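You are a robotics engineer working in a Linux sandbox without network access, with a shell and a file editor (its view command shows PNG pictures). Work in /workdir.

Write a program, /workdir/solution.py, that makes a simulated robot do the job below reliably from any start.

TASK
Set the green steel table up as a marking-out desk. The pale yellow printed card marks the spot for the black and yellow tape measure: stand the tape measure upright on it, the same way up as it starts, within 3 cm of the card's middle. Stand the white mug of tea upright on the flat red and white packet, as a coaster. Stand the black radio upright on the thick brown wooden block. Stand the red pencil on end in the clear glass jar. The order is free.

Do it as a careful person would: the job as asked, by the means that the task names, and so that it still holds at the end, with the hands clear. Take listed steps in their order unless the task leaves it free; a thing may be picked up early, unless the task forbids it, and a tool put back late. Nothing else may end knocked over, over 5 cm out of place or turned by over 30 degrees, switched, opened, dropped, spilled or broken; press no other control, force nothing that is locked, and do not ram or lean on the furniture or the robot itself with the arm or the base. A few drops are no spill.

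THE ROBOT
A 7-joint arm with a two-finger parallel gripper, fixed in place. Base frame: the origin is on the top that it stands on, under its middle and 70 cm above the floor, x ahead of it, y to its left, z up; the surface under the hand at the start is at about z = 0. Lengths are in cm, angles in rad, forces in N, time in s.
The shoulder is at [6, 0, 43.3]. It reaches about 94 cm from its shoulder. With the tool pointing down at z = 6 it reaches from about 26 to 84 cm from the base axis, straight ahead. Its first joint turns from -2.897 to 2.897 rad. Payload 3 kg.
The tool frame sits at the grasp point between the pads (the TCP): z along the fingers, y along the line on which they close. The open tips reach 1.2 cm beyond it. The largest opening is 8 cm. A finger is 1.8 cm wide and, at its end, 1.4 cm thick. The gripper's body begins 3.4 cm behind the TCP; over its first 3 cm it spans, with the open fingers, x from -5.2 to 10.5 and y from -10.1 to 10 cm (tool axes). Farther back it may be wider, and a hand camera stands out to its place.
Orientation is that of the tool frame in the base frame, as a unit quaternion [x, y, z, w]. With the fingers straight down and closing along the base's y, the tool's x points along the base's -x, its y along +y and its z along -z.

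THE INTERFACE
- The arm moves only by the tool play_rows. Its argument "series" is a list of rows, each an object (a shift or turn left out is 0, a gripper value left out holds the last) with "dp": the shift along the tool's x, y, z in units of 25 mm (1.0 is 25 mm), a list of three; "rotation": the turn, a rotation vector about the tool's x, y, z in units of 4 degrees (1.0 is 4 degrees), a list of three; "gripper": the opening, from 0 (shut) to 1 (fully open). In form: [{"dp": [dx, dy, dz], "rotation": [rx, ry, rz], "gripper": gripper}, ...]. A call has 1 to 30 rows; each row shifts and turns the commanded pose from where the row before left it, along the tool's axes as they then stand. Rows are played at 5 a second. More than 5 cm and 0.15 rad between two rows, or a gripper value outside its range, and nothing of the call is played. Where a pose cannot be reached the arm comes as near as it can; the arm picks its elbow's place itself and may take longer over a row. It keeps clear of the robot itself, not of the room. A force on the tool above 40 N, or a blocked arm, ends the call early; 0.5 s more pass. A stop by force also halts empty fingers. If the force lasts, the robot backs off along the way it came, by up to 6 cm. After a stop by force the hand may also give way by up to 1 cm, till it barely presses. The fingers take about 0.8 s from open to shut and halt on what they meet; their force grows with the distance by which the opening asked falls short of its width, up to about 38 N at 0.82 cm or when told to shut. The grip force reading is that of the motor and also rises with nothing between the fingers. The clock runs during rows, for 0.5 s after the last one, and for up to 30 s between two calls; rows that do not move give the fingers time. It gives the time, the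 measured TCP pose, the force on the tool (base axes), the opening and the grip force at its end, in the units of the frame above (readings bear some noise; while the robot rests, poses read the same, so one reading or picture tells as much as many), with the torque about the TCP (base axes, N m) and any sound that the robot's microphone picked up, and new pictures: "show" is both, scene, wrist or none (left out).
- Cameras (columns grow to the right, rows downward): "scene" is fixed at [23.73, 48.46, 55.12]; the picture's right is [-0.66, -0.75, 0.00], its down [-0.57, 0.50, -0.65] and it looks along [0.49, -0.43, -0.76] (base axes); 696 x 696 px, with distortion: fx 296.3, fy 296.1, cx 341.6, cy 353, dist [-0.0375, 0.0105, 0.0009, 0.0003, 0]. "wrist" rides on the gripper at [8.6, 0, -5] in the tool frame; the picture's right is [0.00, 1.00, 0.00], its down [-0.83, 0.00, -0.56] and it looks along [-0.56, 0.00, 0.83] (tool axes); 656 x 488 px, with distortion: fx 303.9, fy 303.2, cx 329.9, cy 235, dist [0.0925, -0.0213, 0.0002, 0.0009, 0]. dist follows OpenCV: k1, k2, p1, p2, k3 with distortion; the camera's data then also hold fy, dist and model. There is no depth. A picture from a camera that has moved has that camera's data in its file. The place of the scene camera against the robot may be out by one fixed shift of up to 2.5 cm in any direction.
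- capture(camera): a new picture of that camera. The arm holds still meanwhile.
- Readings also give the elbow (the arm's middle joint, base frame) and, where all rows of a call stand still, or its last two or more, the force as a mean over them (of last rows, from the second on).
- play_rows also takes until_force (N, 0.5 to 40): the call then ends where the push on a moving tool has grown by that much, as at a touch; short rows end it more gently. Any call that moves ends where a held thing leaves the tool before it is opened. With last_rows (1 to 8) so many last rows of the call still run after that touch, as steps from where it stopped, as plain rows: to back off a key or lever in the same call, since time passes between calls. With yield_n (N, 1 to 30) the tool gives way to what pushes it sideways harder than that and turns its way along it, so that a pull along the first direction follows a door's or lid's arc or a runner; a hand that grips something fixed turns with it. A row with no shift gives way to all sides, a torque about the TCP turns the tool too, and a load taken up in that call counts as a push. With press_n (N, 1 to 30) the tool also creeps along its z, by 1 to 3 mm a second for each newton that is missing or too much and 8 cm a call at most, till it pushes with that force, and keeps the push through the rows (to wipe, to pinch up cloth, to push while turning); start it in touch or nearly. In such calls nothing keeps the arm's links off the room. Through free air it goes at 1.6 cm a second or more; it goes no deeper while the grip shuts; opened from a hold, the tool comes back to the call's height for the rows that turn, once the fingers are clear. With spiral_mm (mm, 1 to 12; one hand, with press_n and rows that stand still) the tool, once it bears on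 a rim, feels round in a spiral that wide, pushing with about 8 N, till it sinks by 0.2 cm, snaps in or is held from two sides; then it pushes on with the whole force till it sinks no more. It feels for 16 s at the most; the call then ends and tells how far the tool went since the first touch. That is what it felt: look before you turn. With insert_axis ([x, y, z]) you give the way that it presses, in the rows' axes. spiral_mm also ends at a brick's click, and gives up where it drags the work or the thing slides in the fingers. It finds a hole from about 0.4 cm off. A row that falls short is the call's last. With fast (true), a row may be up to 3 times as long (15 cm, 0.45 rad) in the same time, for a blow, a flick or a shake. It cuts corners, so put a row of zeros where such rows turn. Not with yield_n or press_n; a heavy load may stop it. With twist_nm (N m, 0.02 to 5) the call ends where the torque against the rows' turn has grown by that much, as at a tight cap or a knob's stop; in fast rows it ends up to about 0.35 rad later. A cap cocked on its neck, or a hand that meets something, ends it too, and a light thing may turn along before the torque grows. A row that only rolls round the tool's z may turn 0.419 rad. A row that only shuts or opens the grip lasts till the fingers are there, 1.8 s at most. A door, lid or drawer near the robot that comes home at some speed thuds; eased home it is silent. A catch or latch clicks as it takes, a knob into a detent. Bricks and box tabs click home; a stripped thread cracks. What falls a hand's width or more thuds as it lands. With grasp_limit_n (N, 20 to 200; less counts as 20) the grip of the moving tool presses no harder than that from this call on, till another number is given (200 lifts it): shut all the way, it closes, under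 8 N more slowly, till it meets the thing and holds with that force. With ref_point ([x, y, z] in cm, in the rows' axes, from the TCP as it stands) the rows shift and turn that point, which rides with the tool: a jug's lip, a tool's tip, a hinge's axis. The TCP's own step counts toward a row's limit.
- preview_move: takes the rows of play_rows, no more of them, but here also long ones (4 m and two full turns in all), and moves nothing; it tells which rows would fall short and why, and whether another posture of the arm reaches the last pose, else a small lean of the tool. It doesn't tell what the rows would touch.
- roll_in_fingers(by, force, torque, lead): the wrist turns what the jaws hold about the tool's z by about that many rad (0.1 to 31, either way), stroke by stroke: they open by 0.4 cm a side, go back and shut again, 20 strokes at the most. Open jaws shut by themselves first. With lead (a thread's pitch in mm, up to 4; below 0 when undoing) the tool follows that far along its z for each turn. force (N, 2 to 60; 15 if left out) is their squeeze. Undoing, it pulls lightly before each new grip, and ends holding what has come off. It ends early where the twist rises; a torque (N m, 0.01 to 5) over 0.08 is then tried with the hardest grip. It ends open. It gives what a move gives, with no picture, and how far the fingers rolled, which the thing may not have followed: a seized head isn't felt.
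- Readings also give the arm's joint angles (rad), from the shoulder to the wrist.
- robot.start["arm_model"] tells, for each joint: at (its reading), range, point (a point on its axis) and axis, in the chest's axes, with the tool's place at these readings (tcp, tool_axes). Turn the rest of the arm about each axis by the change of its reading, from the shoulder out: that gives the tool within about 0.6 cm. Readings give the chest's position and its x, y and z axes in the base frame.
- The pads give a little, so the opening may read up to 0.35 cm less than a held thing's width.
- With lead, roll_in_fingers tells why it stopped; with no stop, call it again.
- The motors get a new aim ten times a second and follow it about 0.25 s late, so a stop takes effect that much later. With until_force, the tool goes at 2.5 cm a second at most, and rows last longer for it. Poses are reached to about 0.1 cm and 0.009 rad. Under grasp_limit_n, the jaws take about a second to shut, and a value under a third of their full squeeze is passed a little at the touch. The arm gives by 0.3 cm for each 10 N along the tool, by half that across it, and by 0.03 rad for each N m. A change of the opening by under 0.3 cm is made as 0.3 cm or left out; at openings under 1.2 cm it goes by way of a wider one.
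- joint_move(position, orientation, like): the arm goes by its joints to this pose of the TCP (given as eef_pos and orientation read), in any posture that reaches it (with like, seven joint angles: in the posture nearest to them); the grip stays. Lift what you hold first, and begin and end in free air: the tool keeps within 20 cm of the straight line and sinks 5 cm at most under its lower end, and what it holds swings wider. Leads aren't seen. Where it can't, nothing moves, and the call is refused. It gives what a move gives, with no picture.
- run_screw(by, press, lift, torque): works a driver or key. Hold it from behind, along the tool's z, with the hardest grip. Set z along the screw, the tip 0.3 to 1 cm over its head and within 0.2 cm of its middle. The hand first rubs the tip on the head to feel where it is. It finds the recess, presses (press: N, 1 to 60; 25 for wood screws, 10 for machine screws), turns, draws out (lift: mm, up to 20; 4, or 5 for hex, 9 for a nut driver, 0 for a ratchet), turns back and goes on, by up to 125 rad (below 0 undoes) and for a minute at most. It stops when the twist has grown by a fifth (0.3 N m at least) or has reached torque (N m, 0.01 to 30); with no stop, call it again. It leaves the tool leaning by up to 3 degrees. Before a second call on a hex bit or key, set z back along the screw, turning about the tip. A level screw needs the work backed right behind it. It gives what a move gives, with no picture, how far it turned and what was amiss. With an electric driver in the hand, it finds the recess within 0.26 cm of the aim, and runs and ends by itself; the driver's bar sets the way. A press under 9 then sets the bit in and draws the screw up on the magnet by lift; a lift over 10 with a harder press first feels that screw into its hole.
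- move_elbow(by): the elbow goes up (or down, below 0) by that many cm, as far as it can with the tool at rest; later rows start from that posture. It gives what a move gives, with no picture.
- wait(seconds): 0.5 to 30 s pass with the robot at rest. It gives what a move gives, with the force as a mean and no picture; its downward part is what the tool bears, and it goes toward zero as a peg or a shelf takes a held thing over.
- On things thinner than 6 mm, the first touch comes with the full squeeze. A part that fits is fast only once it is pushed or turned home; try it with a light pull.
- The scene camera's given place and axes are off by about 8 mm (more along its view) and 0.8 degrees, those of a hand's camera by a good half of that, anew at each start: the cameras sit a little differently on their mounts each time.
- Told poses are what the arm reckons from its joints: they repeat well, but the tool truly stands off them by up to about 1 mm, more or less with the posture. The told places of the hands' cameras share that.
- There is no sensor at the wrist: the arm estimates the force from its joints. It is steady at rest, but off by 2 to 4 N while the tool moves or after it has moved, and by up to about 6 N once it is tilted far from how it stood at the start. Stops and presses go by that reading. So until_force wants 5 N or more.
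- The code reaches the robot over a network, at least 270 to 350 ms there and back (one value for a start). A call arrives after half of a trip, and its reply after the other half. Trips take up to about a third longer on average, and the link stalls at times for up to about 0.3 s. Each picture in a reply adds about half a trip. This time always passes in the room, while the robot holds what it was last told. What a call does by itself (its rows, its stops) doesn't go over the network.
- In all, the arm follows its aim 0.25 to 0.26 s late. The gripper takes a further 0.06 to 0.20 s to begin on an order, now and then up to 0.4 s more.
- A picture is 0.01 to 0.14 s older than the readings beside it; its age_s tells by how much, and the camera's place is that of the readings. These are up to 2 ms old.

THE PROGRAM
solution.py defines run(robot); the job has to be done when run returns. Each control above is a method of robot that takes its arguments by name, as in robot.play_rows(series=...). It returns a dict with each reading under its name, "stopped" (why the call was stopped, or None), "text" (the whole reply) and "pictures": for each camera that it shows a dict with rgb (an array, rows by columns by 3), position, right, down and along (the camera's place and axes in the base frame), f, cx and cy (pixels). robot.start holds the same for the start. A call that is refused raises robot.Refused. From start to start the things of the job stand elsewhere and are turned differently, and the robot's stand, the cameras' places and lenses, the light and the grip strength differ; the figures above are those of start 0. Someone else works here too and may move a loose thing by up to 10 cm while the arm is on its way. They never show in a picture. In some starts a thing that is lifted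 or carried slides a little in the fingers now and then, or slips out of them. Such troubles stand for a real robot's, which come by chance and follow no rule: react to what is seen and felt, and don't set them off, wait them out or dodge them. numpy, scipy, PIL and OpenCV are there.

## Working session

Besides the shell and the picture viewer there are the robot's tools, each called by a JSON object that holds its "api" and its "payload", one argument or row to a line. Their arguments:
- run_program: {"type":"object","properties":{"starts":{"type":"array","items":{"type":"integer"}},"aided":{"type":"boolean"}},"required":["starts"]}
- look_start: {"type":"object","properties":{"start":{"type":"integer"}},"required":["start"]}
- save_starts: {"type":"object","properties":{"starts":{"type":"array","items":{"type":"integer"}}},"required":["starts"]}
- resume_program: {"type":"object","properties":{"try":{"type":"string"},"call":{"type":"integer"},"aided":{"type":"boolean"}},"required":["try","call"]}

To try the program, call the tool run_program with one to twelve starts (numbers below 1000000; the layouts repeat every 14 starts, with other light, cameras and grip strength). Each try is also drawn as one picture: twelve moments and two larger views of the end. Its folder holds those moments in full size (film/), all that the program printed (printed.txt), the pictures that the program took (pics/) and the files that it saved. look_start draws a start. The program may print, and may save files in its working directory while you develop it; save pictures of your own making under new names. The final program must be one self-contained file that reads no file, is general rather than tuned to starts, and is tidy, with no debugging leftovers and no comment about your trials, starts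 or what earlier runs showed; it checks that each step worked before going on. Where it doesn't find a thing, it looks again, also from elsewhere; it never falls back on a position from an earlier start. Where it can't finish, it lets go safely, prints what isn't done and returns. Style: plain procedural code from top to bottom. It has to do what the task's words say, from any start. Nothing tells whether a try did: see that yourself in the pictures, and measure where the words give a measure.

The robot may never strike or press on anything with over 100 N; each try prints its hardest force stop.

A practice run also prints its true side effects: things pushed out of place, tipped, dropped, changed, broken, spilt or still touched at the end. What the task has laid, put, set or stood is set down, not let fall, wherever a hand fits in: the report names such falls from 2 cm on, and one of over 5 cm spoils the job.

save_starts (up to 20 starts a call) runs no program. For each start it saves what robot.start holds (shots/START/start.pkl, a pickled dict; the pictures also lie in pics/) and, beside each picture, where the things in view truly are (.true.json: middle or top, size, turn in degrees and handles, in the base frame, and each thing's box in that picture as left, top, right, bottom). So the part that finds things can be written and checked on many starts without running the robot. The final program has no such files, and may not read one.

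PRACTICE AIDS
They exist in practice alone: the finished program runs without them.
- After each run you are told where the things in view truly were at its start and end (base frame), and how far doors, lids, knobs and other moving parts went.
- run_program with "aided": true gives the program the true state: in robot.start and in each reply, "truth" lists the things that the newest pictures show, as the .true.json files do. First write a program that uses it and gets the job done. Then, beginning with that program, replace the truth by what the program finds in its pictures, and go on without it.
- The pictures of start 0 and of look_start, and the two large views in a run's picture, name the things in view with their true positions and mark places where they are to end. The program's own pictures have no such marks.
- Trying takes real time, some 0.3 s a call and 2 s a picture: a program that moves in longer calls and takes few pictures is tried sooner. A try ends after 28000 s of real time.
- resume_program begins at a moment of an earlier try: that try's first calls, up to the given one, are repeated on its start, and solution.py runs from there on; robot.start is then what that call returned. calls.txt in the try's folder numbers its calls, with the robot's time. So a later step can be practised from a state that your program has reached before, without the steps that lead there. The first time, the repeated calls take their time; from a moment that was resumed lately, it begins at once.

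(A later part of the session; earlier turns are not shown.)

```bash
cd /workdir && sed -n 1,70p runs/052_start343/calls.txt | cut -c1-260; grep -n "" runs/052_start343/dev.txt | sed -n 1,110p | cut -c1-220
```

```text
1 1.4 s play_rows
2 4.7 s joint_move
3 5.8 s play_rows
4 8.6 s joint_move
5 9.6 s play_rows
6 12.1 s joint_move
7 13.2 s play_rows
8 15.7 s joint_move
9 16.8 s play_rows
10 19.4 s joint_move
11 20.4 s play_rows
12 22.9 s joint_move
13 24.2 s play_rows
14 26.7 s joint_move
15 27.8 s play_rows
16 30.3 s joint_move
17 31.3 s play_rows
18 44.3 s joint_move
19 44.7 s preview_move
20 47.7 s play_rows
21 48.8 s play_rows
22 52.4 s play_rows
23 53.5 s play_rows
24 56.8 s play_rows
25 57.9 s play_rows
26 60.6 s play_rows
27 62.3 s play_rows
28 66.5 s play_rows
29 70.8 s play_rows
30 71.8 s play_rows
31 73.9 s play_rows
32 75.0 s play_rows
33 79.2 s play_rows
34 80.2 s play_rows
35 82.9 s play_rows
36 85.7 s play_rows
37 89.8 s play_rows
38 92.4 s joint_move
39 93.4 s play_rows
40 98.4 s joint_move
41 98.7 s preview_move
42 102.4 s play_rows
43 103.4 s play_rows
44 107.3 s play_rows
45 108.4 s play_rows
46 112.0 s play_rows
47 113.0 s play_rows
48 115.8 s play_rows
49 117.4 s play_rows
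50 118.9 s play_rows
51 119.9 s play_rows
52 125.3 s play_rows
53 127.6 s play_rows
54 131.5 s play_rows
55 132.9 s joint_move
56 134.0 s play_rows
57 137.9 s joint_move
58 138.9 s play_rows
59 143.7 s joint_move
60 144.8 s play_rows
61 147.8 s joint_move
62 148.8 s play_rows
63 152.2 s joint_move
64 153.2 s play_rows
65 157.4 s joint_move
66 158.5 s play_rows
67 162.0 s joint_move
68 163.0 s play_rows
69 165.9 s joint_move
70 167.0 s play_rows
1:   #1 play_ 3  t1 [45.79, -15.8, 40.05] F [0.6, 1.3, 0.3] gap 8.0 q [0.2, -0.4, -0.5, 2.5, -0.2, 1.0, -0.2]
2:   #2 joint 0  t5 [18.93, -39.92, 47.99] F [0.8, 0.9, 0.0] gap 8.0 q [-1.2, -0.4, -0.0, 2.4, 0.0, 1.2, 0.5]
3:   #3 play_ 1 both t6 [18.95, -39.91, 47.99] F [1.1, 0.8, -0.1] gap 8.0 q [-1.2, -0.4, -0.0, 2.4, 0.0, 1.2, 0.5]
4:   #4 joint 0  t9 [34.14, -31.17, 47.98] F [0.6, 0.7, 0.2] gap 8.0 q [-0.8, -0.3, -0.0, 2.2, -0.1, 1.5, -0.4]
5:   #5 play_ 1 wrist t10 [34.12, -31.19, 48.0] F [0.6, 0.9, 0.1] gap 8.0 q [-0.8, -0.3, -0.0, 2.2, -0.1, 1.5, -0.4]
6:   #6 joint 0  t12 [44.43, -17.05, 47.99] F [0.2, -0.3, -1.3] gap 8.0 q [-0.4, -0.4, 0.0, 2.4, 0.0, 1.2, 0.5]
7:   #7 play_ 1 wrist t13 [44.4, -17.07, 47.98] F [0.2, -0.5, -1.0] gap 8.0 q [-0.4, -0.4, 0.0, 2.4, 0.0, 1.2, 0.5]
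8:   #8 joint 0  t16 [47.95, 0.05, 47.93] F [-0.3, 0.6, 0.7] gap 8.0 q [0.0, -0.3, 0.0, 2.2, -0.1, 1.5, -0.4]
9:   #9 play_ 1 wrist t17 [47.95, 0.01, 47.95] F [-0.5, 0.8, 0.9] gap 8.0 q [0.0, -0.3, 0.0, 2.2, -0.1, 1.5, -0.4]
10:   #10 joint 0  t19 [44.36, 17.1, 47.97] F [1.2, 0.1, 0.0] gap 8.0 q [0.4, -0.4, -0.0, 2.4, 0.0, 1.2, 0.5]
11:   #11 play_ 1 wrist t20 [44.37, 17.09, 47.98] F [1.1, 0.2, 0.2] gap 8.0 q [0.4, -0.4, -0.0, 2.4, 0.0, 1.2, 0.5]
12:   #12 joint 0  t23 [34.1, 31.22, 48.02] F [0.3, 1.0, 0.6] gap 8.0 q [0.9, -0.2, 0.0, 2.2, -0.1, 1.5, -0.4]
13:   #13 play_ 1 wrist t24 [34.11, 31.2, 48.02] F [0.5, 1.4, 0.3] gap 8.0 q [0.9, -0.3, 0.0, 2.2, -0.1, 1.5, -0.4]
14:   #14 joint 0  t27 [19.0, 39.91, 47.95] F [1.0, 1.1, -0.5] gap 8.0 q [1.2, -0.4, 0.0, 2.4, 0.0, 1.2, 0.5]
15:   #15 play_ 1 wrist t28 [19.02, 39.9, 47.95] F [0.9, 0.9, -0.5] gap 8.0 q [1.2, -0.4, 0.0, 2.4, 0.0, 1.2, 0.5]
16:   #16 joint 0  t30 [1.61, 41.75, 47.98] F [0.3, 0.9, 1.1] gap 8.0 q [1.7, -0.3, 0.1, 2.2, -0.1, 1.5, -0.4]
17:   #17 play_ 1 both t31 [1.62, 41.75, 47.98] F [0.3, 0.9, 1.1] gap 8.0 q [1.7, -0.3, 0.1, 2.2, -0.1, 1.5, -0.4]
18:MOUNT 12 [-0.03, -0.32, 0.96, -0.36, 0.06, 0.13, 0.66, -0.05, -0.36, 0.16, -0.48, 0.81, 0.24, -1.64]
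19:  LOCATE radio True (60.0 32.4 0.0 y129)
20:  LOCATE block True (88.2 7.7 0.0 y135)
21:  LOCATE packet True (45.1 -24.3 0.0 y77)
22:  LOCATE mug True (34.4 -39.4 0.0 y117)
23:  LOCATE tape True (15.0 -26.5 0.0 y135)
24:  LOCATE card True (61.0 -15.1 0.0 y168)
25:  LOCATE pencil True (53.6 15.8 0.0 y-101)
26:  LOCATE jar True (62.6 9.4 0.0 y0)
27:PLAN NONE of 0
28:PLAN NONE of 0
29:JOB pencil try 9 in_place False cpu 7
30:PLAN NONE of 0
31:PLAN NONE of 0
32:JOB radio try 9 in_place False cpu 8
33:   #18 joint 0  t44 [35.13, -43.12, 40.0] F [-0.1, 1.4, 0.3] gap 8.0 q [-0.9, -0.0, -0.1, 2.2, -0.0, 1.0, -1.2]
34:PLAN mug->None c4.3 g[-3.6  1.   7.2] ax[-0. -0. -1.] lift2 place(33.8 -30.6 7.2 y-88)
35:   #20 play_ 11  t48 [35.14, -43.11, 16.17] F [0.8, 0.4, 1.6] gap 3.16 q [-0.9, 0.4, -0.1, 2.3, 0.1, 0.4, -1.3]
36:   #21 play_ 1 both t49 [35.14, -43.11, 16.19] F [0.5, 0.4, 1.3] gap 3.16 q [-0.9, 0.4, -0.1, 2.3, 0.1, 0.4, -1.3]
37:  track mug sure q0.90 s1.80 (34.3 -39.4 0.0 y117)
38:   #22 play_ 8  t52 [35.05, -43.04, 11.41] F [0.2, 1.1, -0.2] gap 3.16 q [-0.9, 0.5, -0.1, 2.3, 0.1, 0.3, -1.3]
39:   #23 play_ 1 both t54 [35.04, -43.04, 11.42] F [0.1, 1.0, -0.4] gap 3.16 q [-0.9, 0.5, -0.1, 2.3, 0.1, 0.3, -1.3]
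40:  track mug sure q0.85 s1.41 (34.3 -39.3 0.0 y117)
41:   #24 play_ 7  t57 [35.06, -43.02, 7.14] F [1.1, 0.6, 0.7] gap 3.16 q [-0.9, 0.7, -0.1, 2.2, 0.1, 0.2, -1.3]
42:   #25 play_ 1 both t58 [35.06, -43.03, 7.16] F [1.2, 0.8, 0.8] gap 3.16 q [-0.9, 0.7, -0.1, 2.2, 0.1, 0.2, -1.3]
43:  track mug sure q0.91 s0.97 (34.4 -39.3 0.0 y117)
44:   #26 play_ 3  t61 [35.08, -42.99, 7.19] F [0.9, 2.7, 1.8] gap 0.48 q [-0.9, 0.7, -0.0, 2.2, 0.1, 0.3, -1.3]
45:PICK mug True
46:   #27 play_ 4  t62 [35.12, -42.97, 8.69] F [1.3, 1.4, -5.0] gap 0.48 q [-0.9, 0.6, -0.1, 2.3, 0.1, 0.3, -1.3]
47:   #28 play_ 17  t66 [34.79, -36.71, 8.75] F [-0.1, 1.0, -4.7] gap 0.48 q [-1.0, 0.5, 0.0, 2.4, -0.1, 0.2, -1.7]
48:   #29 play_ 17  t71 [33.83, -30.5, 8.75] F [0.1, 1.4, -5.3] gap 0.48 q [-1.0, 0.5, 0.1, 2.6, -0.4, 0.1, -2.1]
49:   #30 play_ 1 both t72 [33.83, -30.51, 8.74] F [0.0, 1.6, -5.3] gap 0.48 q [-1.0, 0.5, 0.1, 2.6, -0.4, 0.1, -2.1]
50:   #31 play_ 2  t74 [33.83, -30.51, 8.74] F [-0.1, 1.6, -5.4] gap 0.48 q [-1.0, 0.5, 0.1, 2.6, -0.4, 0.1, -2.1]
51:   #32 play_ 1 both t75 [33.83, -30.51, 8.74] F [0.2, 1.6, -5.4] gap 0.48 q [-1.0, 0.5, 0.1, 2.6, -0.4, 0.1, -2.1]
52:   #33 play_ 26  t79 [33.9, -30.64, 7.29] F [-0.9, 1.2, -2.5] gap 0.48 q [-1.0, 0.5, 0.0, 2.6, -0.5, 0.1, -2.1] stopped in row 13: the force on the tool changed by as much as was asked
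53:   #34 play_ 1 both t80 [33.77, -30.53, 7.28] F [1.1, 1.2, -2.9] gap 0.48 q [-1.0, 0.5, 0.0, 2.6, -0.5, 0.1, -2.1]
54:CARRY mug->None True dz 0.08
55:   #35 play_ 3  t83 [33.76, -30.53, 7.28] F [0.3, 1.8, -0.7] gap 3.2 q [-1.0, 0.5, 0.0, 2.6, -0.5, 0.0, -2.1]
56:   #36 play_ 7  t86 [33.79, -30.57, 11.5] F [0.0, 2.0, -0.7] gap 3.2 q [-1.1, 0.4, 0.2, 2.6, -0.4, 0.1, -2.1]
57:   #37 play_ 16  t90 [33.99, -30.91, 39.98] F [0.4, 1.1, -1.1] gap 3.2 q [-1.2, -0.4, 0.4, 2.5, 0.2, 1.0, -2.6]
58:   #38 joint 0  t92 [29.24, -34.93, 39.97] F [-0.5, 1.0, -0.1] gap 3.2 q [-0.9, -0.3, 0.0, 2.5, -0.2, 1.0, -1.4]
59:   #39 play_ 1 both t93 [29.24, -34.93, 39.98] F [-0.8, 0.8, 0.1] gap 3.2 q [-0.9, -0.3, 0.0, 2.5, -0.2, 1.0, -1.4]
60:  track mug sure q0.89 s2.00 (30.2 -30.8 0.0 y-163)
61:JOB mug try 9 in_place False cpu 12
62:   #40 joint 0  t98 [21.86, -38.85, 39.96] F [0.1, 0.6, -0.2] gap 3.2 q [-1.1, -0.2, -0.0, 2.3, -0.1, 1.3, -0.3]
63:PLAN tape->None c19.7 g[-0.4  0.   4.4] ax[ 0.34 -0.   -0.94] lift14 place(35.3 -15.2 4.4 y169)
64:   #42 play_ 14  t102 [16.39, -27.88, 13.36] F [-0.2, 2.1, -0.1] gap 6.2 q [-1.2, 0.2, -0.0, 2.8, -0.3, 0.5, -0.1]
65:   #43 play_ 1 both t103 [16.39, -27.88, 13.38] F [-0.1, 2.1, 0.0] gap 6.2 q [-1.2, 0.2, -0.0, 2.8, -0.3, 0.5, -0.1]
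66:  track tape sure q0.90 s1.77 (15.0 -26.4 0.0 y135)
67:   #44 play_ 8  t107 [15.88, -27.22, 8.61] F [0.1, 0.8, 0.4] gap 6.2 q [-1.1, 0.4, -0.1, 2.8, -0.4, 0.3, -0.1]
68:   #45 play_ 1 both t108 [15.88, -27.22, 8.62] F [0.2, 0.9, 0.5] gap 6.2 q [-1.1, 0.4, -0.1, 2.8, -0.4, 0.3, -0.1]
69:  track tape sure q0.93 s1.42 (15.0 -26.4 0.0 y135)
70:   #46 play_ 7  t112 [15.34, -26.7, 4.48] F [0.4, 1.4, 1.0] gap 6.2 q [-1.1, 0.6, -0.1, 2.7, -0.4, 0.2, -0.0]
71:   #47 play_ 1 both t113 [15.33, -26.7, 4.49] F [0.5, 1.3, 1.2] gap 6.2 q [-1.1, 0.6, -0.1, 2.7, -0.4, 0.2, -0.0]
72:  track tape sure q0.99 s0.80 (15.0 -26.4 0.0 y136)
73:   #48 play_ 3  t116 [15.33, -26.71, 4.48] F [0.0, 1.4, 1.1] gap 3.2 q [-1.1, 0.6, -0.1, 2.7, -0.4, 0.2, -0.0]
74:PICK tape True
75:   #49 play_ 4  t117 [15.33, -26.74, 6.07] F [-0.1, 0.1, 3.0] gap 3.2 q [-1.1, 0.5, -0.1, 2.7, -0.4, 0.3, -0.1]
76:   #50 play_ 3  t119 [18.03, -26.24, 6.06] F [-2.6, 1.2, 3.1] gap 3.2 q [-1.0, 0.5, -0.1, 2.7, -0.4, 0.3, -0.0]
77:   #51 play_ 1 both t120 [18.04, -26.24, 6.06] F [-2.3, 1.4, 2.8] gap 3.2 q [-1.0, 0.5, -0.1, 2.7, -0.4, 0.3, -0.0]
78:   #52 play_ 18  t125 [18.03, -26.24, 17.93] F [0.6, -0.1, -2.9] gap 3.2 q [-1.1, 0.0, -0.0, 2.8, -0.2, 0.6, -0.2]
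79:   #53 play_ 16  t128 [26.35, -22.92, 17.98] F [0.4, 1.7, 0.8] gap 0.0 q [-0.9, 0.0, 0.1, 2.8, -0.2, 0.6, -0.1] stopped in row 8: the held thing left the tool
80:CARRY tape->None False dz 13.56
81:LOST tape
82:LOST tape
83:   #54 play_ 15  t132 [34.48, -30.85, 40.0] F [0.5, 1.2, 0.5] gap 0.0 q [-0.9, -0.2, 0.1, 2.3, -0.1, 1.3, -0.3]
84:   #55 joint 0  t133 [33.67, -31.52, 39.99] F [0.6, 2.0, -0.1] gap 0.0 q [-0.9, -0.2, 0.1, 2.4, 0.0, 1.2, -0.0]
85:   #56 play_ 1 both t134 [33.67, -31.53, 39.99] F [0.7, 1.9, -0.2] gap 0.0 q [-0.9, -0.2, 0.1, 2.4, 0.0, 1.2, -0.0]
86:  track tape UNSURE q0.21 s1.70 (25.9 -22.7 0.0 y153)
87:  LOCATE tape False 
88:   #57 joint 0  t138 [8.54, -41.98, 39.99] F [0.0, 1.5, 0.0] gap 0.0 q [-1.4, -0.3, -0.0, 2.5, -0.2, 1.1, -1.0]
89:   #58 play_ 1 wrist t139 [8.59, -41.99, 39.96] F [0.1, 1.6, -0.2] gap 0.0 q [-1.4, -0.3, -0.0, 2.5, -0.2, 1.1, -1.0]
90:  track tape UNSURE q0.50 s1.00 (25.9 -22.7 0.0 y153)
91:  LOCATE tape False 
92:   #59 joint 0  t144 [47.28, -8.02, 40.0] F [-0.2, 2.3, -0.2] gap 0.0 q [-0.3, -0.3, 0.0, 2.5, 0.2, 1.1, 1.0]
93:   #60 play_ 1 wrist t145 [47.27, -8.05, 39.99] F [-0.1, 2.4, -0.1] gap 0.0 q [-0.3, -0.3, 0.0, 2.5, 0.2, 1.1, 1.0]
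94:  track tape UNSURE q0.08 s1.00 (25.9 -22.7 0.0 y153)
95:  LOCATE tape False 
96:   #61 joint 0  t148 [36.41, -28.99, 39.97] F [-0.7, 3.2, 0.1] gap 0.0 q [-0.8, -0.3, -0.0, 2.4, 0.1, 1.2, 0.5]
97:   #62 play_ 1 wrist t149 [36.41, -28.99, 39.97] F [-0.6, 3.0, 0.1] gap 0.0 q [-0.8, -0.3, -0.0, 2.4, 0.1, 1.2, 0.5]
98:  track tape UNSURE q0.32 s1.00 (25.9 -22.7 0.0 y153)
99:  LOCATE tape False 
100:   #63 joint 0  t152 [4.42, -41.97, 40.0] F [0.7, 1.4, -0.6] gap 0.0 q [-1.6, -0.2, -0.0, 2.4, -0.0, 1.2, 0.0]
101:   #64 play_ 1 wrist t153 [4.45, -42.0, 40.02] F [0.6, 1.6, -1.0] gap 0.0 q [-1.6, -0.2, -0.0, 2.4, -0.0, 1.2, 0.0]
102:  track tape UNSURE q0.00 s0.00 (25.9 -22.7 0.0 y153)
103:  LOCATE tape False 
104:   #65 joint 0  t157 [47.9, -2.64, 40.01] F [-0.7, 2.6, 0.3] gap 0.0 q [-0.0, -0.3, 0.0, 2.4, -0.1, 1.2, -0.5]
105:   #66 play_ 1 wrist t158 [47.9, -2.68, 40.02] F [-0.3, 2.3, 0.5] gap 0.0 q [-0.0, -0.3, 0.0, 2.4, -0.1, 1.2, -0.5]
106:  track tape UNSURE q0.00 s0.00 (25.9 -22.7 0.0 y153)
107:  LOCATE tape False 
108:   #67 joint 0  t162 [29.49, -52.34, 40.04] F [0.4, 1.4, 0.1] gap 0.0 q [-1.1, 0.2, -0.0, 1.9, -0.1, 1.3, -0.5]
109:   #68 play_ 1 wrist t163 [29.54, -52.31, 40.05] F [-0.1, 1.4, 0.3] gap 0.0 q [-1.1, 0.2, -0.0, 1.9, -0.1, 1.3, -0.5]
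110:  track tape UNSURE q0.00 s0.00 (25.9 -22.7 0.0 y153)
```

View /workdir/runs/052_start343/film.png

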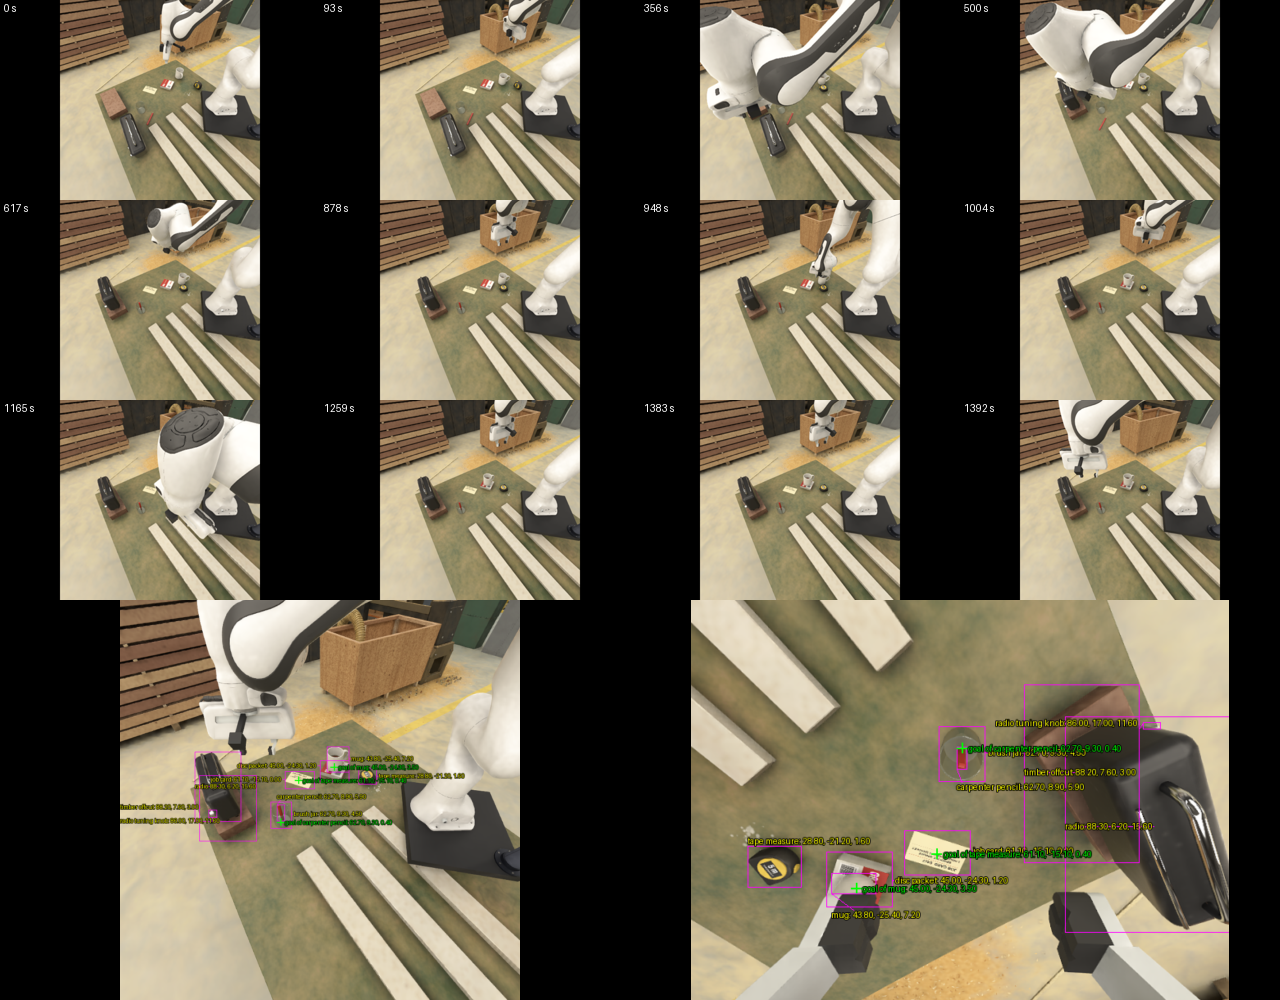

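```bash
cd /workdir && export OMP_NUM_THREADS=1 && for d in runs/047_start* runs/046_start* runs/045_start*; do s=${d##*start}; echo "$s L$((s%14)): $(grep -h '^PLAN [a-z]' $d/dev.txt | sed -E 's/PLAN ([a-z]+->[A-Za-z]+) .*lift([0-9]+) .*/\1:\2/' | tr '\n' ' ')"; done; python3 rep.py 052 | cut -c1-700
```

```text
308 L0: pencil->jar:11 mug->packet:5 radio->block:8 tape->card:2 
309 L1: pencil->jar:11 tape->card:2 mug->packet:5 radio->block:8 
310 L2: pencil->jar:11 mug->packet:5 mug->packet:5 mug->packet:5 radio->block:8 tape->card:2 tape->card:2 
311 L3: pencil->jar:11 pencil->jar:11 mug->packet:5 radio->block:8 tape->card:2 
312 L4: pencil->jar:11 mug->None:0 mug->None:0 mug->packet:5 radio->block:8 tape->card:2 
313 L5: pencil->jar:11 radio->block:8 tape->card:2 mug->packet:5 
314 L6: pencil->jar:11 mug->packet:5 radio->block:8 tape->card:2 
315 L7: radio->block:8 pencil->jar:11 mug->packet:5 tape->card:2 
316 L8: pencil->jar:11 mug->packet:5 radio->block:8 tape->card:2 
317 L9: pencil->jar:11 mug->packet:5 radio->block:11 tape->card:2 
318 L10: radio->block:8 pencil->jar:11 mug->packet:5 tape->card:2 
319 L11: pencil->jar:11 mug->packet:5 mug->packet:5 radio->block:8 tape->card:2 
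191 L9: pencil->jar:11 pencil->jar:11 pencil->jar:11 
280 L0: pencil->jar:11 
282 L2: pencil->jar:11 
285 L5: pencil->jar:11 
287 L7: pencil->None:0 pencil->None:0 pencil->jar:11 
302 L8: pencil->jar:11 pencil->jar:11 pencil->jar:11 
191 L9: pencil->jar:11 pencil->jar:11 pencil->jar:11 pencil->jar:11 pencil->jar:11 tape->card:2 mug->packet:5 radio->block:11 
274 L8: pencil->jar:11 mug->packet:5 radio->block:8 tape->card:2 
287 L7: radio->block:8 pencil->jar:11 mug->packet:5 tape->card:2 
302 L8: pencil->jar:11 mug->packet:5 radio->block:8 tape->card:2 
341 : SHUFFLED radio(20.9 64.6 0.0 y-35) mug(54.1 7.3 0.0 y-84) tape(54.2 34.2 0.0 y-25) pencil(18.0 39.7 0.0 y107) radio->block c6.6 dz0.06 [#142 play_ 2  t365 [47.13, 73.46, 23.12] F [-0.4, 1.7, 2.4] gap 0.0 stopped in row 2: the held thing left the tool] OK | pencil->jar c4.6 NOCARRY dz10.54 ANEW jar len2 dz0.10 OK | tape->card c0.6 dz0.02 OK | mug->packet c1.8 dz0.16 OK |
343 : SHUFFLED radio(60.0 32.4 0.0 y129) mug(30.2 -30.8 0.0 y-163) tape(25.9 -22.7 0.0 y153) pencil(53.6 15.8 0.0 y-101) {LOCATE tape False} {LOCATE tape False} {LOCATE tape False} {LOCATE tape False} {LOCATE tape False} {LOCATE tape False} {LOCATE tape False} {LOCATE tape False} {LOCATE tape False} {LOCATE tape False} {LOCATE tape False} {LOCATE tape False} {LOCATE tape False} {LOCATE tape False} {LOCATE tape False} {LOCATE tape False} {LOCATE tape False} radio->block c3.3 dz0.36 OK | pencil->jar c6.4 nopick FAIL | pencil->jar c5.4 dz-0.04 OK | {track tape UNSURE q0.29 s1.38 (30.0 -22.2 0.0 y52)} {LOCATE tape False} {track tape UNSURE q0.20 s1.00 (30.0 -22.2 0.0 y52)} {LOCATE tape False} {t
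344 : SHUFFLED radio(36.9 -2.4 0.0 y-168) mug(34.6 -58.0 0.0 y91) tape(59.8 -42.4 0.0 y-146) pencil(67.6 -39.7 0.0 y133) tape->card c0.5 dz0.03 OK | pencil->jar c2.3 {track(side) card UNSURE q0.30 s1.02 (46.4 -33.1 0.0 y154)} {track(side) card UNSURE q0.40 s0.73 (46.4 -33.1 0.0 y154)} dz0.01 OK | mug->packet c3.0 dz0.15 OK | radio->block c3.3 dz0.47 OK |
345 : SHUFFLED radio(41.2 7.5 0.0 y168) mug(62.9 -53.7 0.0 y178) tape(51.8 -62.6 0.0 y-172) pencil(60.9 -41.4 0.0 y-115) pencil->jar c5.2 [#134 play_ 24  t328 [60.12, -34.33, 6.69] F [0.7, 2.3, -1.2] gap 0.0 stopped in row 11: the held thing left the tool] NOCARRY dz-3.78 LOST pencil LOST pencil FAIL | pencil->jar c7.4 SWUNG ax[-0.34  0.   -0.94] NOCARRY dz10.57 ANEW jar len0 dz0.37 OK | mug->packet c2.9 dz0.41 OK | radio->block c1.8 dz-0.29 OK | tape->card c0.7 dz-0.02 OK |
346 : SHUFFLED radio(40.7 5.2 0.0 y121) mug(65.2 -41.3 0.0 y110) tape(58.4 -24.8 0.0 y48) pencil(41.3 -24.3 0.0 y160) pencil->jar c7.0 [#134 play_ 20  t323 [47.76, -23.83, 5.1] F [-1.9, -1.9, 1.2] gap 0.0 stopped in row 9: the held thing left the tool] NOCARRY dz-5.62 LOST pencil LOST pencil FAIL | mug->packet c1.8 dz0.46 OK | tape->card c1.9 SLID dz-0.09 FAIL | pencil->jar c6.7 {track(side) radio sure q0.72 s0.61 (41.3 3.7 0.0 y123)} nopick FAIL | pencil->jar c6.7 {track(side) radio sure q0.84 s1.03 (40.7 5.2 0.0 y121)} NOCARRY dz10.58 ANEW jar len0 dz-0.07 OK | radio->block c2.2 dz-0.28 OK | tape->card c0.7 dz0.02 OK |
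347 : SHUFFLED radio(36.2 1.1 0.0 y-159) mug(74.7 -35.2 0.0 y19) tape(43.2 -62.1 0.0 y-5) pencil(52.2 -12.6 0.0 y-20) pencil->jar c4.9 dz0.03 OK | tape->card c0.5 {track card UNSURE q0.51 s0.62 (45.1 -36.9 0.0 y-0)} dz0.02 OK | mug->packet c1.9 dz0.46 OK | radio->block c3.1 dz-0.20 OK |
348 : SHUFFLED radio(40.2 -0.9 0.0 y60) mug(39.1 -58.3 0.0 y-8) tape(0.9 -58.3 0.0 y-15) pencil(53.7 -5.8 0.0 y160) radio->block c2.4 dz-0.24 OK | pencil->jar c3.1 {track(side) radio UNSURE q0.69 s0.61 (67.6 13.0 6.0 y141)} dz-0.27 OK | mug->packet c1.9 dz0.20 OK | tape->card c0.9 dz0.05 OK |
349 : SHUFFLED radio(35.5 6.7 0.0 y173) mug(53.5 -52.8 0.0 y-132) tape(35.3 -68.6 0.0 y-170) pencil(76.4 -36.1 0.0 y34) pencil->jar c6.2 dz-0.15 OK | mug->packet c2.0 dz0.19 OK | radio->block c2.6 dz0.50 OK | tape->card c1.3 dz-0.09 OK |
```

```bash
cd /workdir && cat src/40_plan.py
```

```text
# ---------------------------------------------------------------------------
# Choosing grasps, places and the ways between them
# ---------------------------------------------------------------------------

TARGET = {"mug": "packet", "tape": "card", "pencil": "jar", "radio": "block"}
TOP = {"block": 6.0, "packet": 2.5, "card": 0.1, "jar": 0.4}
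OPENING = {"radio": 3.6, "mug": 3.2, "tape": 6.2, "pencil": 2.9}
HOVER = 9.0
STATION_HEIGHT = 40.0
LEAST_ROOM = 0.5

# Things are carried low, so that a slip does little harm; each has a cost per cm of way and cm of further height.
LOW = 1.5
HEADROOM = 2.3
FALL_COST = {"mug": 0.03, "tape": 0.03, "pencil": 0.004, "radio": 0.002}
SHARES = np.linspace(0, 1, 17)


def degrees(first, last, step):
    return np.radians(np.arange(first, last + 1, step))


def tip_depth(tilt):
    """How far the fingertips reach below the TCP when the tool tilts about the line on which they close."""
    return 1.2 * np.cos(tilt) + 0.9 * abs(np.sin(tilt))


def grasp_choices(name):
    """Tool poses in the thing's frame, each with a cost."""
    choices = []
    if name == "tape":
        # Fingers that come a little askew turn it straight as they shut.
        for flip, skew, pitch in product((0, np.pi), degrees(-24, 24, 8), degrees(-55, 55, 5)):
            grasp = shift(z=3.2) @ turn(z=flip + skew) @ DOWN @ turn(y=pitch) @ shift(z=-1.3)
            choices.append((grasp, abs(pitch) + 10 * abs(skew)))
    elif name == "radio":
        # Where there is room the fingers shut under the bar, which then hangs on them; else they pinch it.
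        for along, flip, pitch, roll in product((0, -1.5, 1.5), (0, np.pi), degrees(-5, 10, 5), degrees(-15, 15, 5)):
            depth = 2.6 - tip_depth(pitch) - 2.4 * abs(roll)
            grasp = shift(along, 0, 18.4) @ turn(z=flip) @ turn(x=roll) @ shift(z=-depth) @ DOWN @ turn(y=pitch)
            choices.append((grasp, abs(along) + 3 * abs(pitch) + 14 * abs(roll)))
        for flip, pitch, roll in product((0, np.pi), degrees(-10, 20, 5), degrees(-30, 30, 10)):
            grasp = shift(z=18.4) @ turn(z=flip) @ turn(x=roll) @ DOWN @ turn(y=pitch) @ shift(z=0.3 - abs(pitch))
            choices.append((grasp, 16 + 2 * abs(pitch) + 5 * abs(roll)))
    elif name == "mug":
        for spot, flip, pitch in product(degrees(45, 315, 15), (0, np.pi), degrees(-40, 40, 10)):
            grasp = turn(z=spot) @ shift(3.75, 0, 9.5) @ turn(z=np.pi / 2 + flip) @ DOWN
            depth = 2.3 - 2.1 * abs(pitch)
            choices.append((grasp @ shift(-0.3 * pitch, 0, depth) @ turn(y=pitch), 4 * abs(pitch)))
    elif name == "pencil":
        for end, flip, lean in product((0, np.pi), (0, np.pi), degrees(0, 35, 5)):
            spot = turn(z=end) @ shift(4.4 + np.sin(lean), 0, tip_depth(lean) + 0.17)
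            choices.append((spot @ turn(y=lean) @ turn(z=flip) @ DOWN, end / 2 + 3 * abs(lean - 0.3)))
    return choices


def slide_choices(name):
    """Holds by which a thing can be slid out of a tight spot: the mug's handle, or shut fingertips on the pencil."""
    choices = []
    if name == "mug":
        for flip, lean, back in product((0, np.pi), degrees(30, 80, 5), (0, 0.4, 0.8)):
            grasp = shift(7.2, 0, 6.2) @ turn(y=lean) @ shift(z=back) @ turn(z=flip) @ DOWN
            choices.append((grasp, abs(lean - 0.9) + 2 * back ** 2))
    elif name == "pencil":
        for along, yaw, lean in product((-5.1, -2.5, 0, 2.5, 5.1), degrees(0, 340, 20), degrees(-44, 44, 11)):
            edge = 1.2 * np.sin(lean) - 0.9 * np.sign(lean) * np.cos(lean)
            grasp = shift(along) @ turn(z=yaw) @ shift(edge, 0, 0.6 + tip_depth(lean)) @ turn(y=lean) @ DOWN
            choices.append((grasp, abs(lean) + 0.1 * abs(along)))
    return choices


def goal_choices(name, target_pose, grasp):
    """Poses in which the thing may end on its target, each with a cost."""
    base = target_pose @ shift(z=TOP[TARGET[name]])
    if name == "radio":
        return [(base @ shift(x, y) @ turn(z=flip + yaw), abs(x) + abs(y) + 12 * abs(yaw))
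                for x, y, flip, yaw in product((0, -1.5, 1.5), (0, -1.5, 1.5), (0, np.pi), degrees(-7, 7, 7))
                if not (y and yaw)]
    upright = np.eye(4)
    if name == "pencil":
        upright = shift(z=5.5) @ turn(y=-np.sign(grasp[0, 3]) * np.pi / 2) @ shift(z=-0.4)
    return [(base @ turn(z=yaw) @ upright, 0.0) for yaw in degrees(0, 345, 15)]


def raised(poses, by):
    poses = poses.copy()
    poses[..., 2, 3] += by
    return poses


def backed_off(poses, by):
    """The poses drawn back, half upward and half along the fingers."""
    way = np.array([0, 0, 1.0]) - poses[..., :3, 2]
    poses = poses.copy()
    poses[..., :3, 3] += by * way / np.linalg.norm(way, axis=-1, keepdims=True)
    return poses


def station(poses):
    """The poses lifted clear of everything and drawn in to an easy reach."""
    scale = np.clip(radius(poses), 42, 66) / radius(poses)
    poses = poses.copy()
    poses[..., :2, 3] = ARM["shoulder"][:2] + (poses[..., :2, 3] - ARM["shoulder"][:2]) * scale[..., None]
    poses[..., 2, 3] = STATION_HEIGHT
    return poses


def way_out(pose):
    """Corners of the empty hand's way from a grasp up to its station."""
    corners = [pose, backed_off(pose, 4.2)]
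    for height in (pose[2, 3] + HOVER, 27.0):
        step = max(0.0, height - corners[-1][2, 3])
        corner = backed_off(corners[-1], step)
        inward = 0.4 * step * np.clip((radius(corner) - 70) / 8, 0, 1) * (corner[2, 3] > 18)
        corner[:2, 3] -= inward * (corner[:2, 3] - ARM["shoulder"][:2]) / radius(corner)
        corners.append(corner)
    return corners + [station(corners[-1])]


def line(a, b, shares):
    spin = rotation_between(a, b)
    poses = np.tile(a, (len(shares), 1, 1))
    poses[:, :3, :3] = a[:3, :3] @ Rotation.from_rotvec(np.outer(shares, spin)).as_matrix()
    poses[:, :3, 3] += np.outer(shares, b[:3, 3] - a[:3, 3])
    return poses


def sample(corners, count=3):
    return np.vstack([line(a, b, np.arange(1, count + 1) / count) for a, b in zip(corners, corners[1:])])


def swing(plan, shares, height):
    """Tool poses along a plan's way round the robot, with the held thing's underside at that height."""
    a, b = plan["start"], plan["place"]
    yaw = plan["yaw"] + wrap(heading(b, 1) - heading(a, 1) - plan["yaw"])
    poses = line(a, turn(z=-yaw) @ b, shares)
    poses[:, :3, :3] = Rotation.from_rotvec(np.outer(shares, (0, 0, yaw))).as_matrix() @ poses[:, :3, :3]
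    angle = azimuth(a) + shares * (azimuth(b) - azimuth(a))
    reach = radius(a) + shares * (radius(b) - radius(a))
    poses[:, :2, 3] = ARM["shoulder"][:2] + reach[:, None] * np.stack([np.cos(angle), np.sin(angle)], 1)
    poses[:, :2, 3] += np.outer(np.sin(np.pi * shares), plan["bow"])
    return raised(poses, height - apply(poses @ np.linalg.inv(plan["grasp"]), SURFACE[plan["name"]])[..., 2].min(1))


def bow_round(plan, things):
    """Bends a plan's way round what lies on the table; notes its length and its number of steps over bare table."""
    name, options = plan["name"], []
    way = (plan["place"] - plan["start"])[:2, 3]
    aside = way[::-1] * (1, -1) / max(np.linalg.norm(way), 12.0)
    poses = swing(dict(plan, bow=np.zeros(2)), SHARES, 0.0)
    shadow = apply(poses @ np.linalg.inv(plan["grasp"]), feet(name)) * (1, 1, 0)
    for size in (0, -4, 4, -8, 8, -13, 13, -19, 19):
        bend = np.outer(np.sin(np.pi * SHARES), (*size * aside, 0))
        room = room_distance(shadow + bend[:, None], things, (name,)).min(1)
        places = poses[:, :3, 3] + bend
        reach = np.linalg.norm(places[:, :2] - ARM["shoulder"][:2], axis=1)
        if size == 0 or (reach.max() <= max(reach[0], reach[-1], 76) and reach.min() >= min(reach[0], reach[-1], 34)
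                         and all(on_table(place, 6) for place in places[3:-3])):
            clear = np.append(room[1:] > np.clip(room[0] - 0.1, 0.3, 1.5), False).argmin()
            lengths = np.linalg.norm(np.diff(places[:, :2], axis=0), axis=1)
            options.append((lengths[clear:].sum() + 0.35 * abs(size), size, clear, lengths.sum()))
    _, size, clear, length = min(options)
    plan.update(bow=size * aside, clear=clear, length=length)


def rate(poses, things, name, grasps=None, target=None):
    """Joint angles for the poses and their costs, infinite where out of reach or too tight."""
    joints, reached = inverse(poses)
    cost = np.full(len(poses), np.inf)
    if reached.any():
        held = None if grasps is None else grasps[reached]
        room = clearance(poses[reached], joints[reached], things, name, held, target)
        tightness = np.where(room > LEAST_ROOM, 0.8 * np.maximum(2.2 - room, 0) ** 2, np.inf)
        cost[reached] = strain(joints[reached]) + tightness
    return joints, cost


def follow(paths, joints, things, name, grasps=None, target=None):
    """The room at each pose of the paths (minus infinity where the arm cannot follow), and the joint angles there."""
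    rooms, postures = [], []
    for poses in np.swapaxes(paths, 0, 1):
        before = joints
        joints, reached = inverse(poses, joints, 14)
        reached &= np.abs(joints - before).max(1) < 1.0
        rooms.append(np.where(reached, clearance(poses, joints, things, name, grasps, target), -np.inf))
        postures.append(joints)
    return np.stack(rooms, 1), np.stack(postures, 1)


def plan_picks(name, things, choices, batch=16):
    """Yields the grasps that the hand can come down to, in batches, the best first."""
    if choices:
        grasps, costs = (np.array(column) for column in zip(*choices))
        starts = things[name] @ grasps
        joints, cost = rate(starts, things, name)
        order = [i for i in np.argsort(cost + costs) if np.isfinite(cost[i])]
        for best in (order[k:k + batch] for k in range(0, len(order), batch)):
            rooms, _ = follow(np.array([sample(way_out(starts[i]), 2) for i in best]), joints[best], things, name)
            yield [dict(name=name, grasp=grasps[i], start=starts[i], joints=joints[i], cost=cost[i] + costs[i])
                   for i, room in zip(best, rooms.min(1)) if room > LEAST_ROOM]


def plan_places(picks, things, target, spots, most):
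    """The easiest pairs of a pick and a place, on the target or at one of the spots."""
    name = picks[0]["name"]
    plans = [dict(pick, goal=goal, target=target, cost=pick["cost"] + cost) for pick in picks
             for goal, cost in (goal_choices(name, things[target], pick["grasp"]) if target else spots)]
    places = np.array([plan["goal"] @ plan["grasp"] for plan in plans])
    joints, costs = rate(places, things, name, np.array([plan["grasp"] for plan in plans]), target)
    for plan, place, there, cost in zip(plans, places, joints, costs):
        twist = there[6] - plan["joints"][6]
        plan.update(place=place, cost=plan["cost"] + cost + 0.7 * abs(twist),
                    yaw=azimuth(place) - azimuth(plan["start"]) - twist)
    return sorted((plan for plan in plans if np.isfinite(plan["cost"])), key=lambda plan: plan["cost"])[:most]


def plan_carry(picks, things, target, spots=(), slide=False, most=40):
    """Ways from the picks to their places, the best first: low as far as the table is clear, then stepping up."""
    plans = plan_places(picks, things, target, spots, most) if picks else []
    if not plans:
        return []
    name, good = plans[0]["name"], []
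    others = {key: pose for key, pose in things.items() if key != name}
    low = 0.0 if slide else LOW + level_under(name, things[name], things)
    for plan in plans:
        bow_round(plan, things)
    joints, held = (np.array([plan[key] for plan in plans]) for key in ("joints", "grasp"))
    rooms, joints = follow(np.array([swing(plan, SHARES, low) for plan in plans]), joints, things, name, held)
    for plan, room, postures in zip(plans, rooms, joints):
        wanted = LEAST_ROOM if slide else min(room[0] - 0.1, 1.3)
        clear = min(plan["clear"], np.append(room[1:] > wanted, False).argmin()) * (room[0] > LEAST_ROOM)
        plan.update(low=low, step=SHARES[clear], halt=postures[clear] if clear else plan["joints"])
    if slide:
        return [dict(plan, lift=0.0) for plan in plans if plan["step"] == 1]
    lowest = max(low, HEADROOM + (8.7 if target == "jar" else TOP[target])) if target else low
    for lift in lowest + np.array([0, 2.4, 5, 8, 12, 17, 23]):
        costs = [plan["cost"] + (lift - LOW) * FALL_COST[name] * (6 + plan["length"] * (1 - plan["step"]))
                 for plan in plans]
        if not plans or good and good[0]["cost"] < min(costs):
            break
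        across = np.array([swing(plan, np.linspace(plan["step"], 1, 13), lift) for plan in plans])
        up = [sample([swing(plan, np.array([plan["step"]]), low)[0] if plan["step"] else plan["start"], way[0]])
              for plan, way in zip(plans, across)]
        down = [sample([way[-1], plan["place"]]) for plan, way in zip(plans, across)]
        out = [sample(way_out(plan["place"]), 2) for plan in plans]
        joints, held = (np.array([plan[key] for plan in plans]) for key in ("halt", "grasp"))
        clear = np.ones(len(plans), bool)
        for paths, setting, margin in ((up, (things, name, held, target), 0.0), (across, (things, name, held), 0.8),
                                       (down, (things, name, held, target), 0.0), (out, (others, name), 0.0)):
            rooms, postures = follow(np.array(paths), joints, *setting)
            clear, joints = clear & (rooms.min(1) > LEAST_ROOM + margin), postures[:, -1]
        good += [dict(plan, lift=lift, cost=cost) for plan, cost, ok in zip(plans, costs, clear) if ok]
        good.sort(key=lambda plan: plan["cost"])
        plans = [plan for plan, ok in zip(plans, clear) if not ok]
    return good


def plan_job(name, things):
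    """Ways to pick the thing up and set it on its target, the best first."""
    plans = []
    for picks in plan_picks(name, things, grasp_choices(name)):
        if plans and picks and plans[0]["cost"] < picks[0]["cost"] + 3.5:
            break
        plans = sorted(plans + plan_carry(picks, things, TARGET[name]), key=lambda plan: plan["cost"])
    return plans


def free_spots(name, things, yaws, most=24):
    """Clear, well reached poses on the table near the thing, each with a cost."""
    here, choices = grounded(things[name]), []
    places = [shift(*step) @ here for step in lattice(*[np.arange(-28, 29, 4)] * 2, (0,))]
    places = [place for place in places if on_table(place[:3, 3], 16 if name == "radio" else 8)]
    for yaw in yaws if places else ():
        spots = np.array(places) @ turn(z=yaw)
        room = room_distance(apply(spots, feet(name)), things, (name,)).min(1)
        cost = (0.16 * np.linalg.norm(spots[:, :2, 3] - here[:2, 3], axis=1) + 0.3 * np.maximum(8 - room, 0)
                + 0.3 * np.maximum(np.abs(radius(spots) - 58) - 18, 0) + 0.3 * abs(yaw))
        choices += [(spots[i], cost[i]) for i in np.argsort(cost) if room[i] > 1.5][:most // len(yaws) + 4]
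    return choices


def plan_detour(name, things):
    """A way to carry or slide a thing to a spot from which its job can be done."""
    for slide in (False, True):
        choices, yaws = (slide_choices(name), (0.0,)) if slide else (grasp_choices(name), degrees(-90, 90, 45))
        picks = next(filter(None, plan_picks(name, things, choices, 8)), [])
        spots, tried = free_spots(name, things, yaws), []
        for plan in plan_carry(picks, things, None, spots, slide, 80) if spots else ():
            if len(tried) < 10 and not any(near(plan["goal"], goal, 5, 0.5) for goal in tried):
                tried.append(plan["goal"])
                if plan_job(name, {**things, name: plan["goal"]}):
                    return [plan]
    return []


def plan_order(todo, things, known):
    """The cost of the easiest order of the jobs, the pencil early, and that order; known keeps what is worked out."""
    if todo and todo not in known:
        options = []
        for name in todo:
            plans = plan_job(name, things)
            goal = plans[0]["goal"] if plans else goal_choices(name, things[TARGET[name]], shift(1))[0][0]
            cost, rest = plan_order(tuple(other for other in todo if other != name), {**things, name: goal}, known)
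            waiting = 0.8 * ("pencil" in rest)
            options.append((cost + waiting + (plans[0]["cost"] if plans else 40), [name, *rest]))
        known[todo] = min(options)
    return known.get(todo, (0.0, []))
```

```bash
cd /workdir && python3 - <<'E'
import glob,re,collections
cnt=collections.Counter(); n=0; rows=[]
for f in sorted(glob.glob('runs/*/dev.txt')):
    L=open(f).read().split('\n'); n+=1
    cur=None; order=0
    for i,l in enumerate(L):
        m=re.match(r'PICK (\w+) True',l)
        if m: cur=m.group(1); order+=1; cnt['pick '+cur]+=1
        if 'left the tool' in l:
            nxt=' '.join(x for x in L[i+1:i+5] if not x.startswith('   #'))
            rows.append((f.split('/')[1],cur,order,l.strip()[:70],nxt[:60]))
        if l.startswith('SLID') or ' SLID' in l: cnt['slid '+str(cur)]+=1
print(n,cnt)
for r in rows:
    if r[1]!='pencil': print(r)
print(collections.Counter((r[1],r[2]) for r in rows))
E
```

```text
268 Counter({'pick tape': 296, 'pick pencil': 295, 'pick mug': 289, 'pick radio': 260, 'slid tape': 45, 'slid mug': 25, 'slid radio': 7, 'slid pencil': 1})
('004_start10', None, 0, '#15 play_ 7 t36 [69.23, -45.71, 12.57] F [-0.2, 1.2, -1.0] M [0.02, -0', '      T mug [66.1, -45.2, 4.8] -134.0 0 in tool [1.59 2.78 7')
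('004_start13', None, 0, '#15 play_ 7 t36 [60.95, -64.39, 13.41] F [-0.2, -2.0, 0.5] M [0.05, 0.', '      T mug [58.8, -64.7, 4.8] 141.0 0 in tool [ 4.69 -2.12 ')
('004_start3', None, 0, '#29 play_ 7 t78 [83.8, -11.2, 9.24] F [0.2, 1.1, -1.6] M [-0.05, 0.11,', 'err [0. 0. 0.] err [ 0.08 -0.    0.01] LOST')
('004_start5', None, 0, '#17 play_ 10 t53 [33.83, 13.99, 13.87] F [-1.9, -0.7, -2.1] M [-0.16, ', '      T mug [33.0, 11.9, 4.8] 24.0 0 in tool [1.96 2.22 8.86')
('004_start8', None, 0, '#39 play_ 9 t108 [40.06, 7.62, 25.74] F [0.5, -1.5, -0.5] M [0.05, -0.', '      T radio [29.6, -4.2, 6.0] -42.0 102 in tool [  0.21 -1')
('004_start8', None, 0, '#50 play_ 19 t141 [65.57, -32.4, 13.1] F [-0.1, -0.1, -0.4] M [-0.06, ', '      T carpenter pencil [65.4, -33.1, 0.4] 41.0 0 in tool [')
('005_start8', None, 0, '#6 play_ 3 t115 [40.02, 7.6, 17.25] F [2.6, -0.6, -8.4] M [-0.03, 0.12', '      T radio [40.2, 7.7, 9.6] -41.0 0 in tool [-0.06  0.19 ')
('007_start8', 'mug', 1, '#22 play_ 18  t78 [59.68, -53.5, 12.94] F [-0.3, 0.7, 1.9] gap 0.0 q [', 'CARRY mug->packet False dz 3.24 LOST mug LOST mug')
('008_start3', 'mug', 4, '#97 play_ 18  t311 [74.67, 25.1, 13.83] F [2.2, 0.2, -0.6] gap 0.0 q [', 'CARRY mug->packet False dz 2.23 LOST mug LOST mug')
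('014_start131', 'mug', 5, '#121 play_ 7  t343 [38.65, 28.25, 12.01] F [-1.0, -0.9, 1.3] gap 0.0 q', 'CARRY mug->packet False dz 2.31 LOST mug LOST mug')
('014_start131', 'mug', 6, '#135 play_ 9  t378 [38.49, 34.22, 12.05] F [-0.5, -0.1, 0.6] gap 0.0 q', 'CARRY mug->packet False dz 2.35 LOST mug LOST mug')
('014_start131', 'radio', 8, '#173 play_ 22  t468 [24.49, 76.61, 25.04] F [0.2, -0.8, -8.4] gap 0.0 ', 'CARRY radio->block False dz 1.53 ANEW block len23')
('019_start145', 'radio', 2, '#53 play_ 1 both t168 [17.11, 76.24, 18.38] F [0.4, 0.2, -10.5] gap 0.', '  track block sure q1.00 s0.94 (47.0 74.7 0.0 y0)')
('028_start194', 'radio', 3, '#80 play_ 16  t243 [55.78, -4.36, 18.38] F [-1.2, -0.3, -8.1] gap 0.0 ', 'CARRY radio->block False dz -5.19 ANEW block len20')
('029_start10', 'mug', 4, '#117 play_ 4  t346 [67.11, -29.56, 14.36] F [0.1, 0.7, -0.3] gap 0.0 q', 'CARRY mug->packet False dz 2.35 LOST mug LOST mug')
('029_start10', 'tape', 5, '#142 play_ 4  t400 [52.87, -55.92, 8.92] F [-1.4, -0.2, 0.1] gap 0.0 q', 'CARRY tape->card False dz 2.08 LOST tape LOST tape')
('030_start13', 'mug', 2, '#50 play_ 4  t164 [61.52, -57.11, 11.66] F [0.6, -1.7, -0.6] gap 0.0 q', 'CARRY mug->None False dz 1.57 LOST mug LOST mug')
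('031_start201', 'radio', 2, '#49 play_ 4  t157 [14.97, 75.9, 17.07] F [1.1, 0.3, -2.5] gap 0.0 q [1', 'CARRY radio->block False dz -6.44 ANEW block len32')
('038_start243', 'radio', 2, '#54 play_ 22  t177 [46.34, 73.62, 25.15] F [1.7, 1.4, -11.5] gap 0.0 q', 'CARRY radio->block False dz 1.64 ANEW block len1')
('047_start310', 'mug', 3, '#71 play_ 4  t230 [81.75, 14.99, 12.02] F [1.5, -0.6, 1.6] gap 0.0 q [', 'CARRY mug->packet False dz 2.32 LOST mug LOST mug')
('047_start310', 'mug', 3, '#72 play_ 17  t230 [81.76, 14.99, 12.95] F [0.0, -1.1, -2.5] gap 0.0 q', '  track mug sure q0.93 s2.00 (85.0 15.7 0.0 y-141)')
('052_start341', 'radio', 5, '#142 play_ 2  t365 [47.13, 73.46, 23.12] F [-0.4, 1.7, 2.4] gap 0.0 q ', '')
('052_start343', 'tape', 2, '#53 play_ 16  t128 [26.35, -22.92, 17.98] F [0.4, 1.7, 0.8] gap 0.0 q ', 'CARRY tape->None False dz 13.56 LOST tape LOST tape')
Counter({('pencil', 1): 15, (None, 0): 7, ('pencil', 2): 3, ('radio', 2): 3, ('pencil', 3): 2, ('mug', 4): 2, ('mug', 3): 2, ('pencil', 5): 2, ('pencil', 4): 1, ('pencil', 7): 1, ('mug', 1): 1, ('mug', 5): 1, ('mug', 6): 1, ('radio', 8): 1, ('radio', 3): 1, ('tape', 5): 1, ('mug', 2): 1, ('radio', 5): 1, ('tape', 2): 1})
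```

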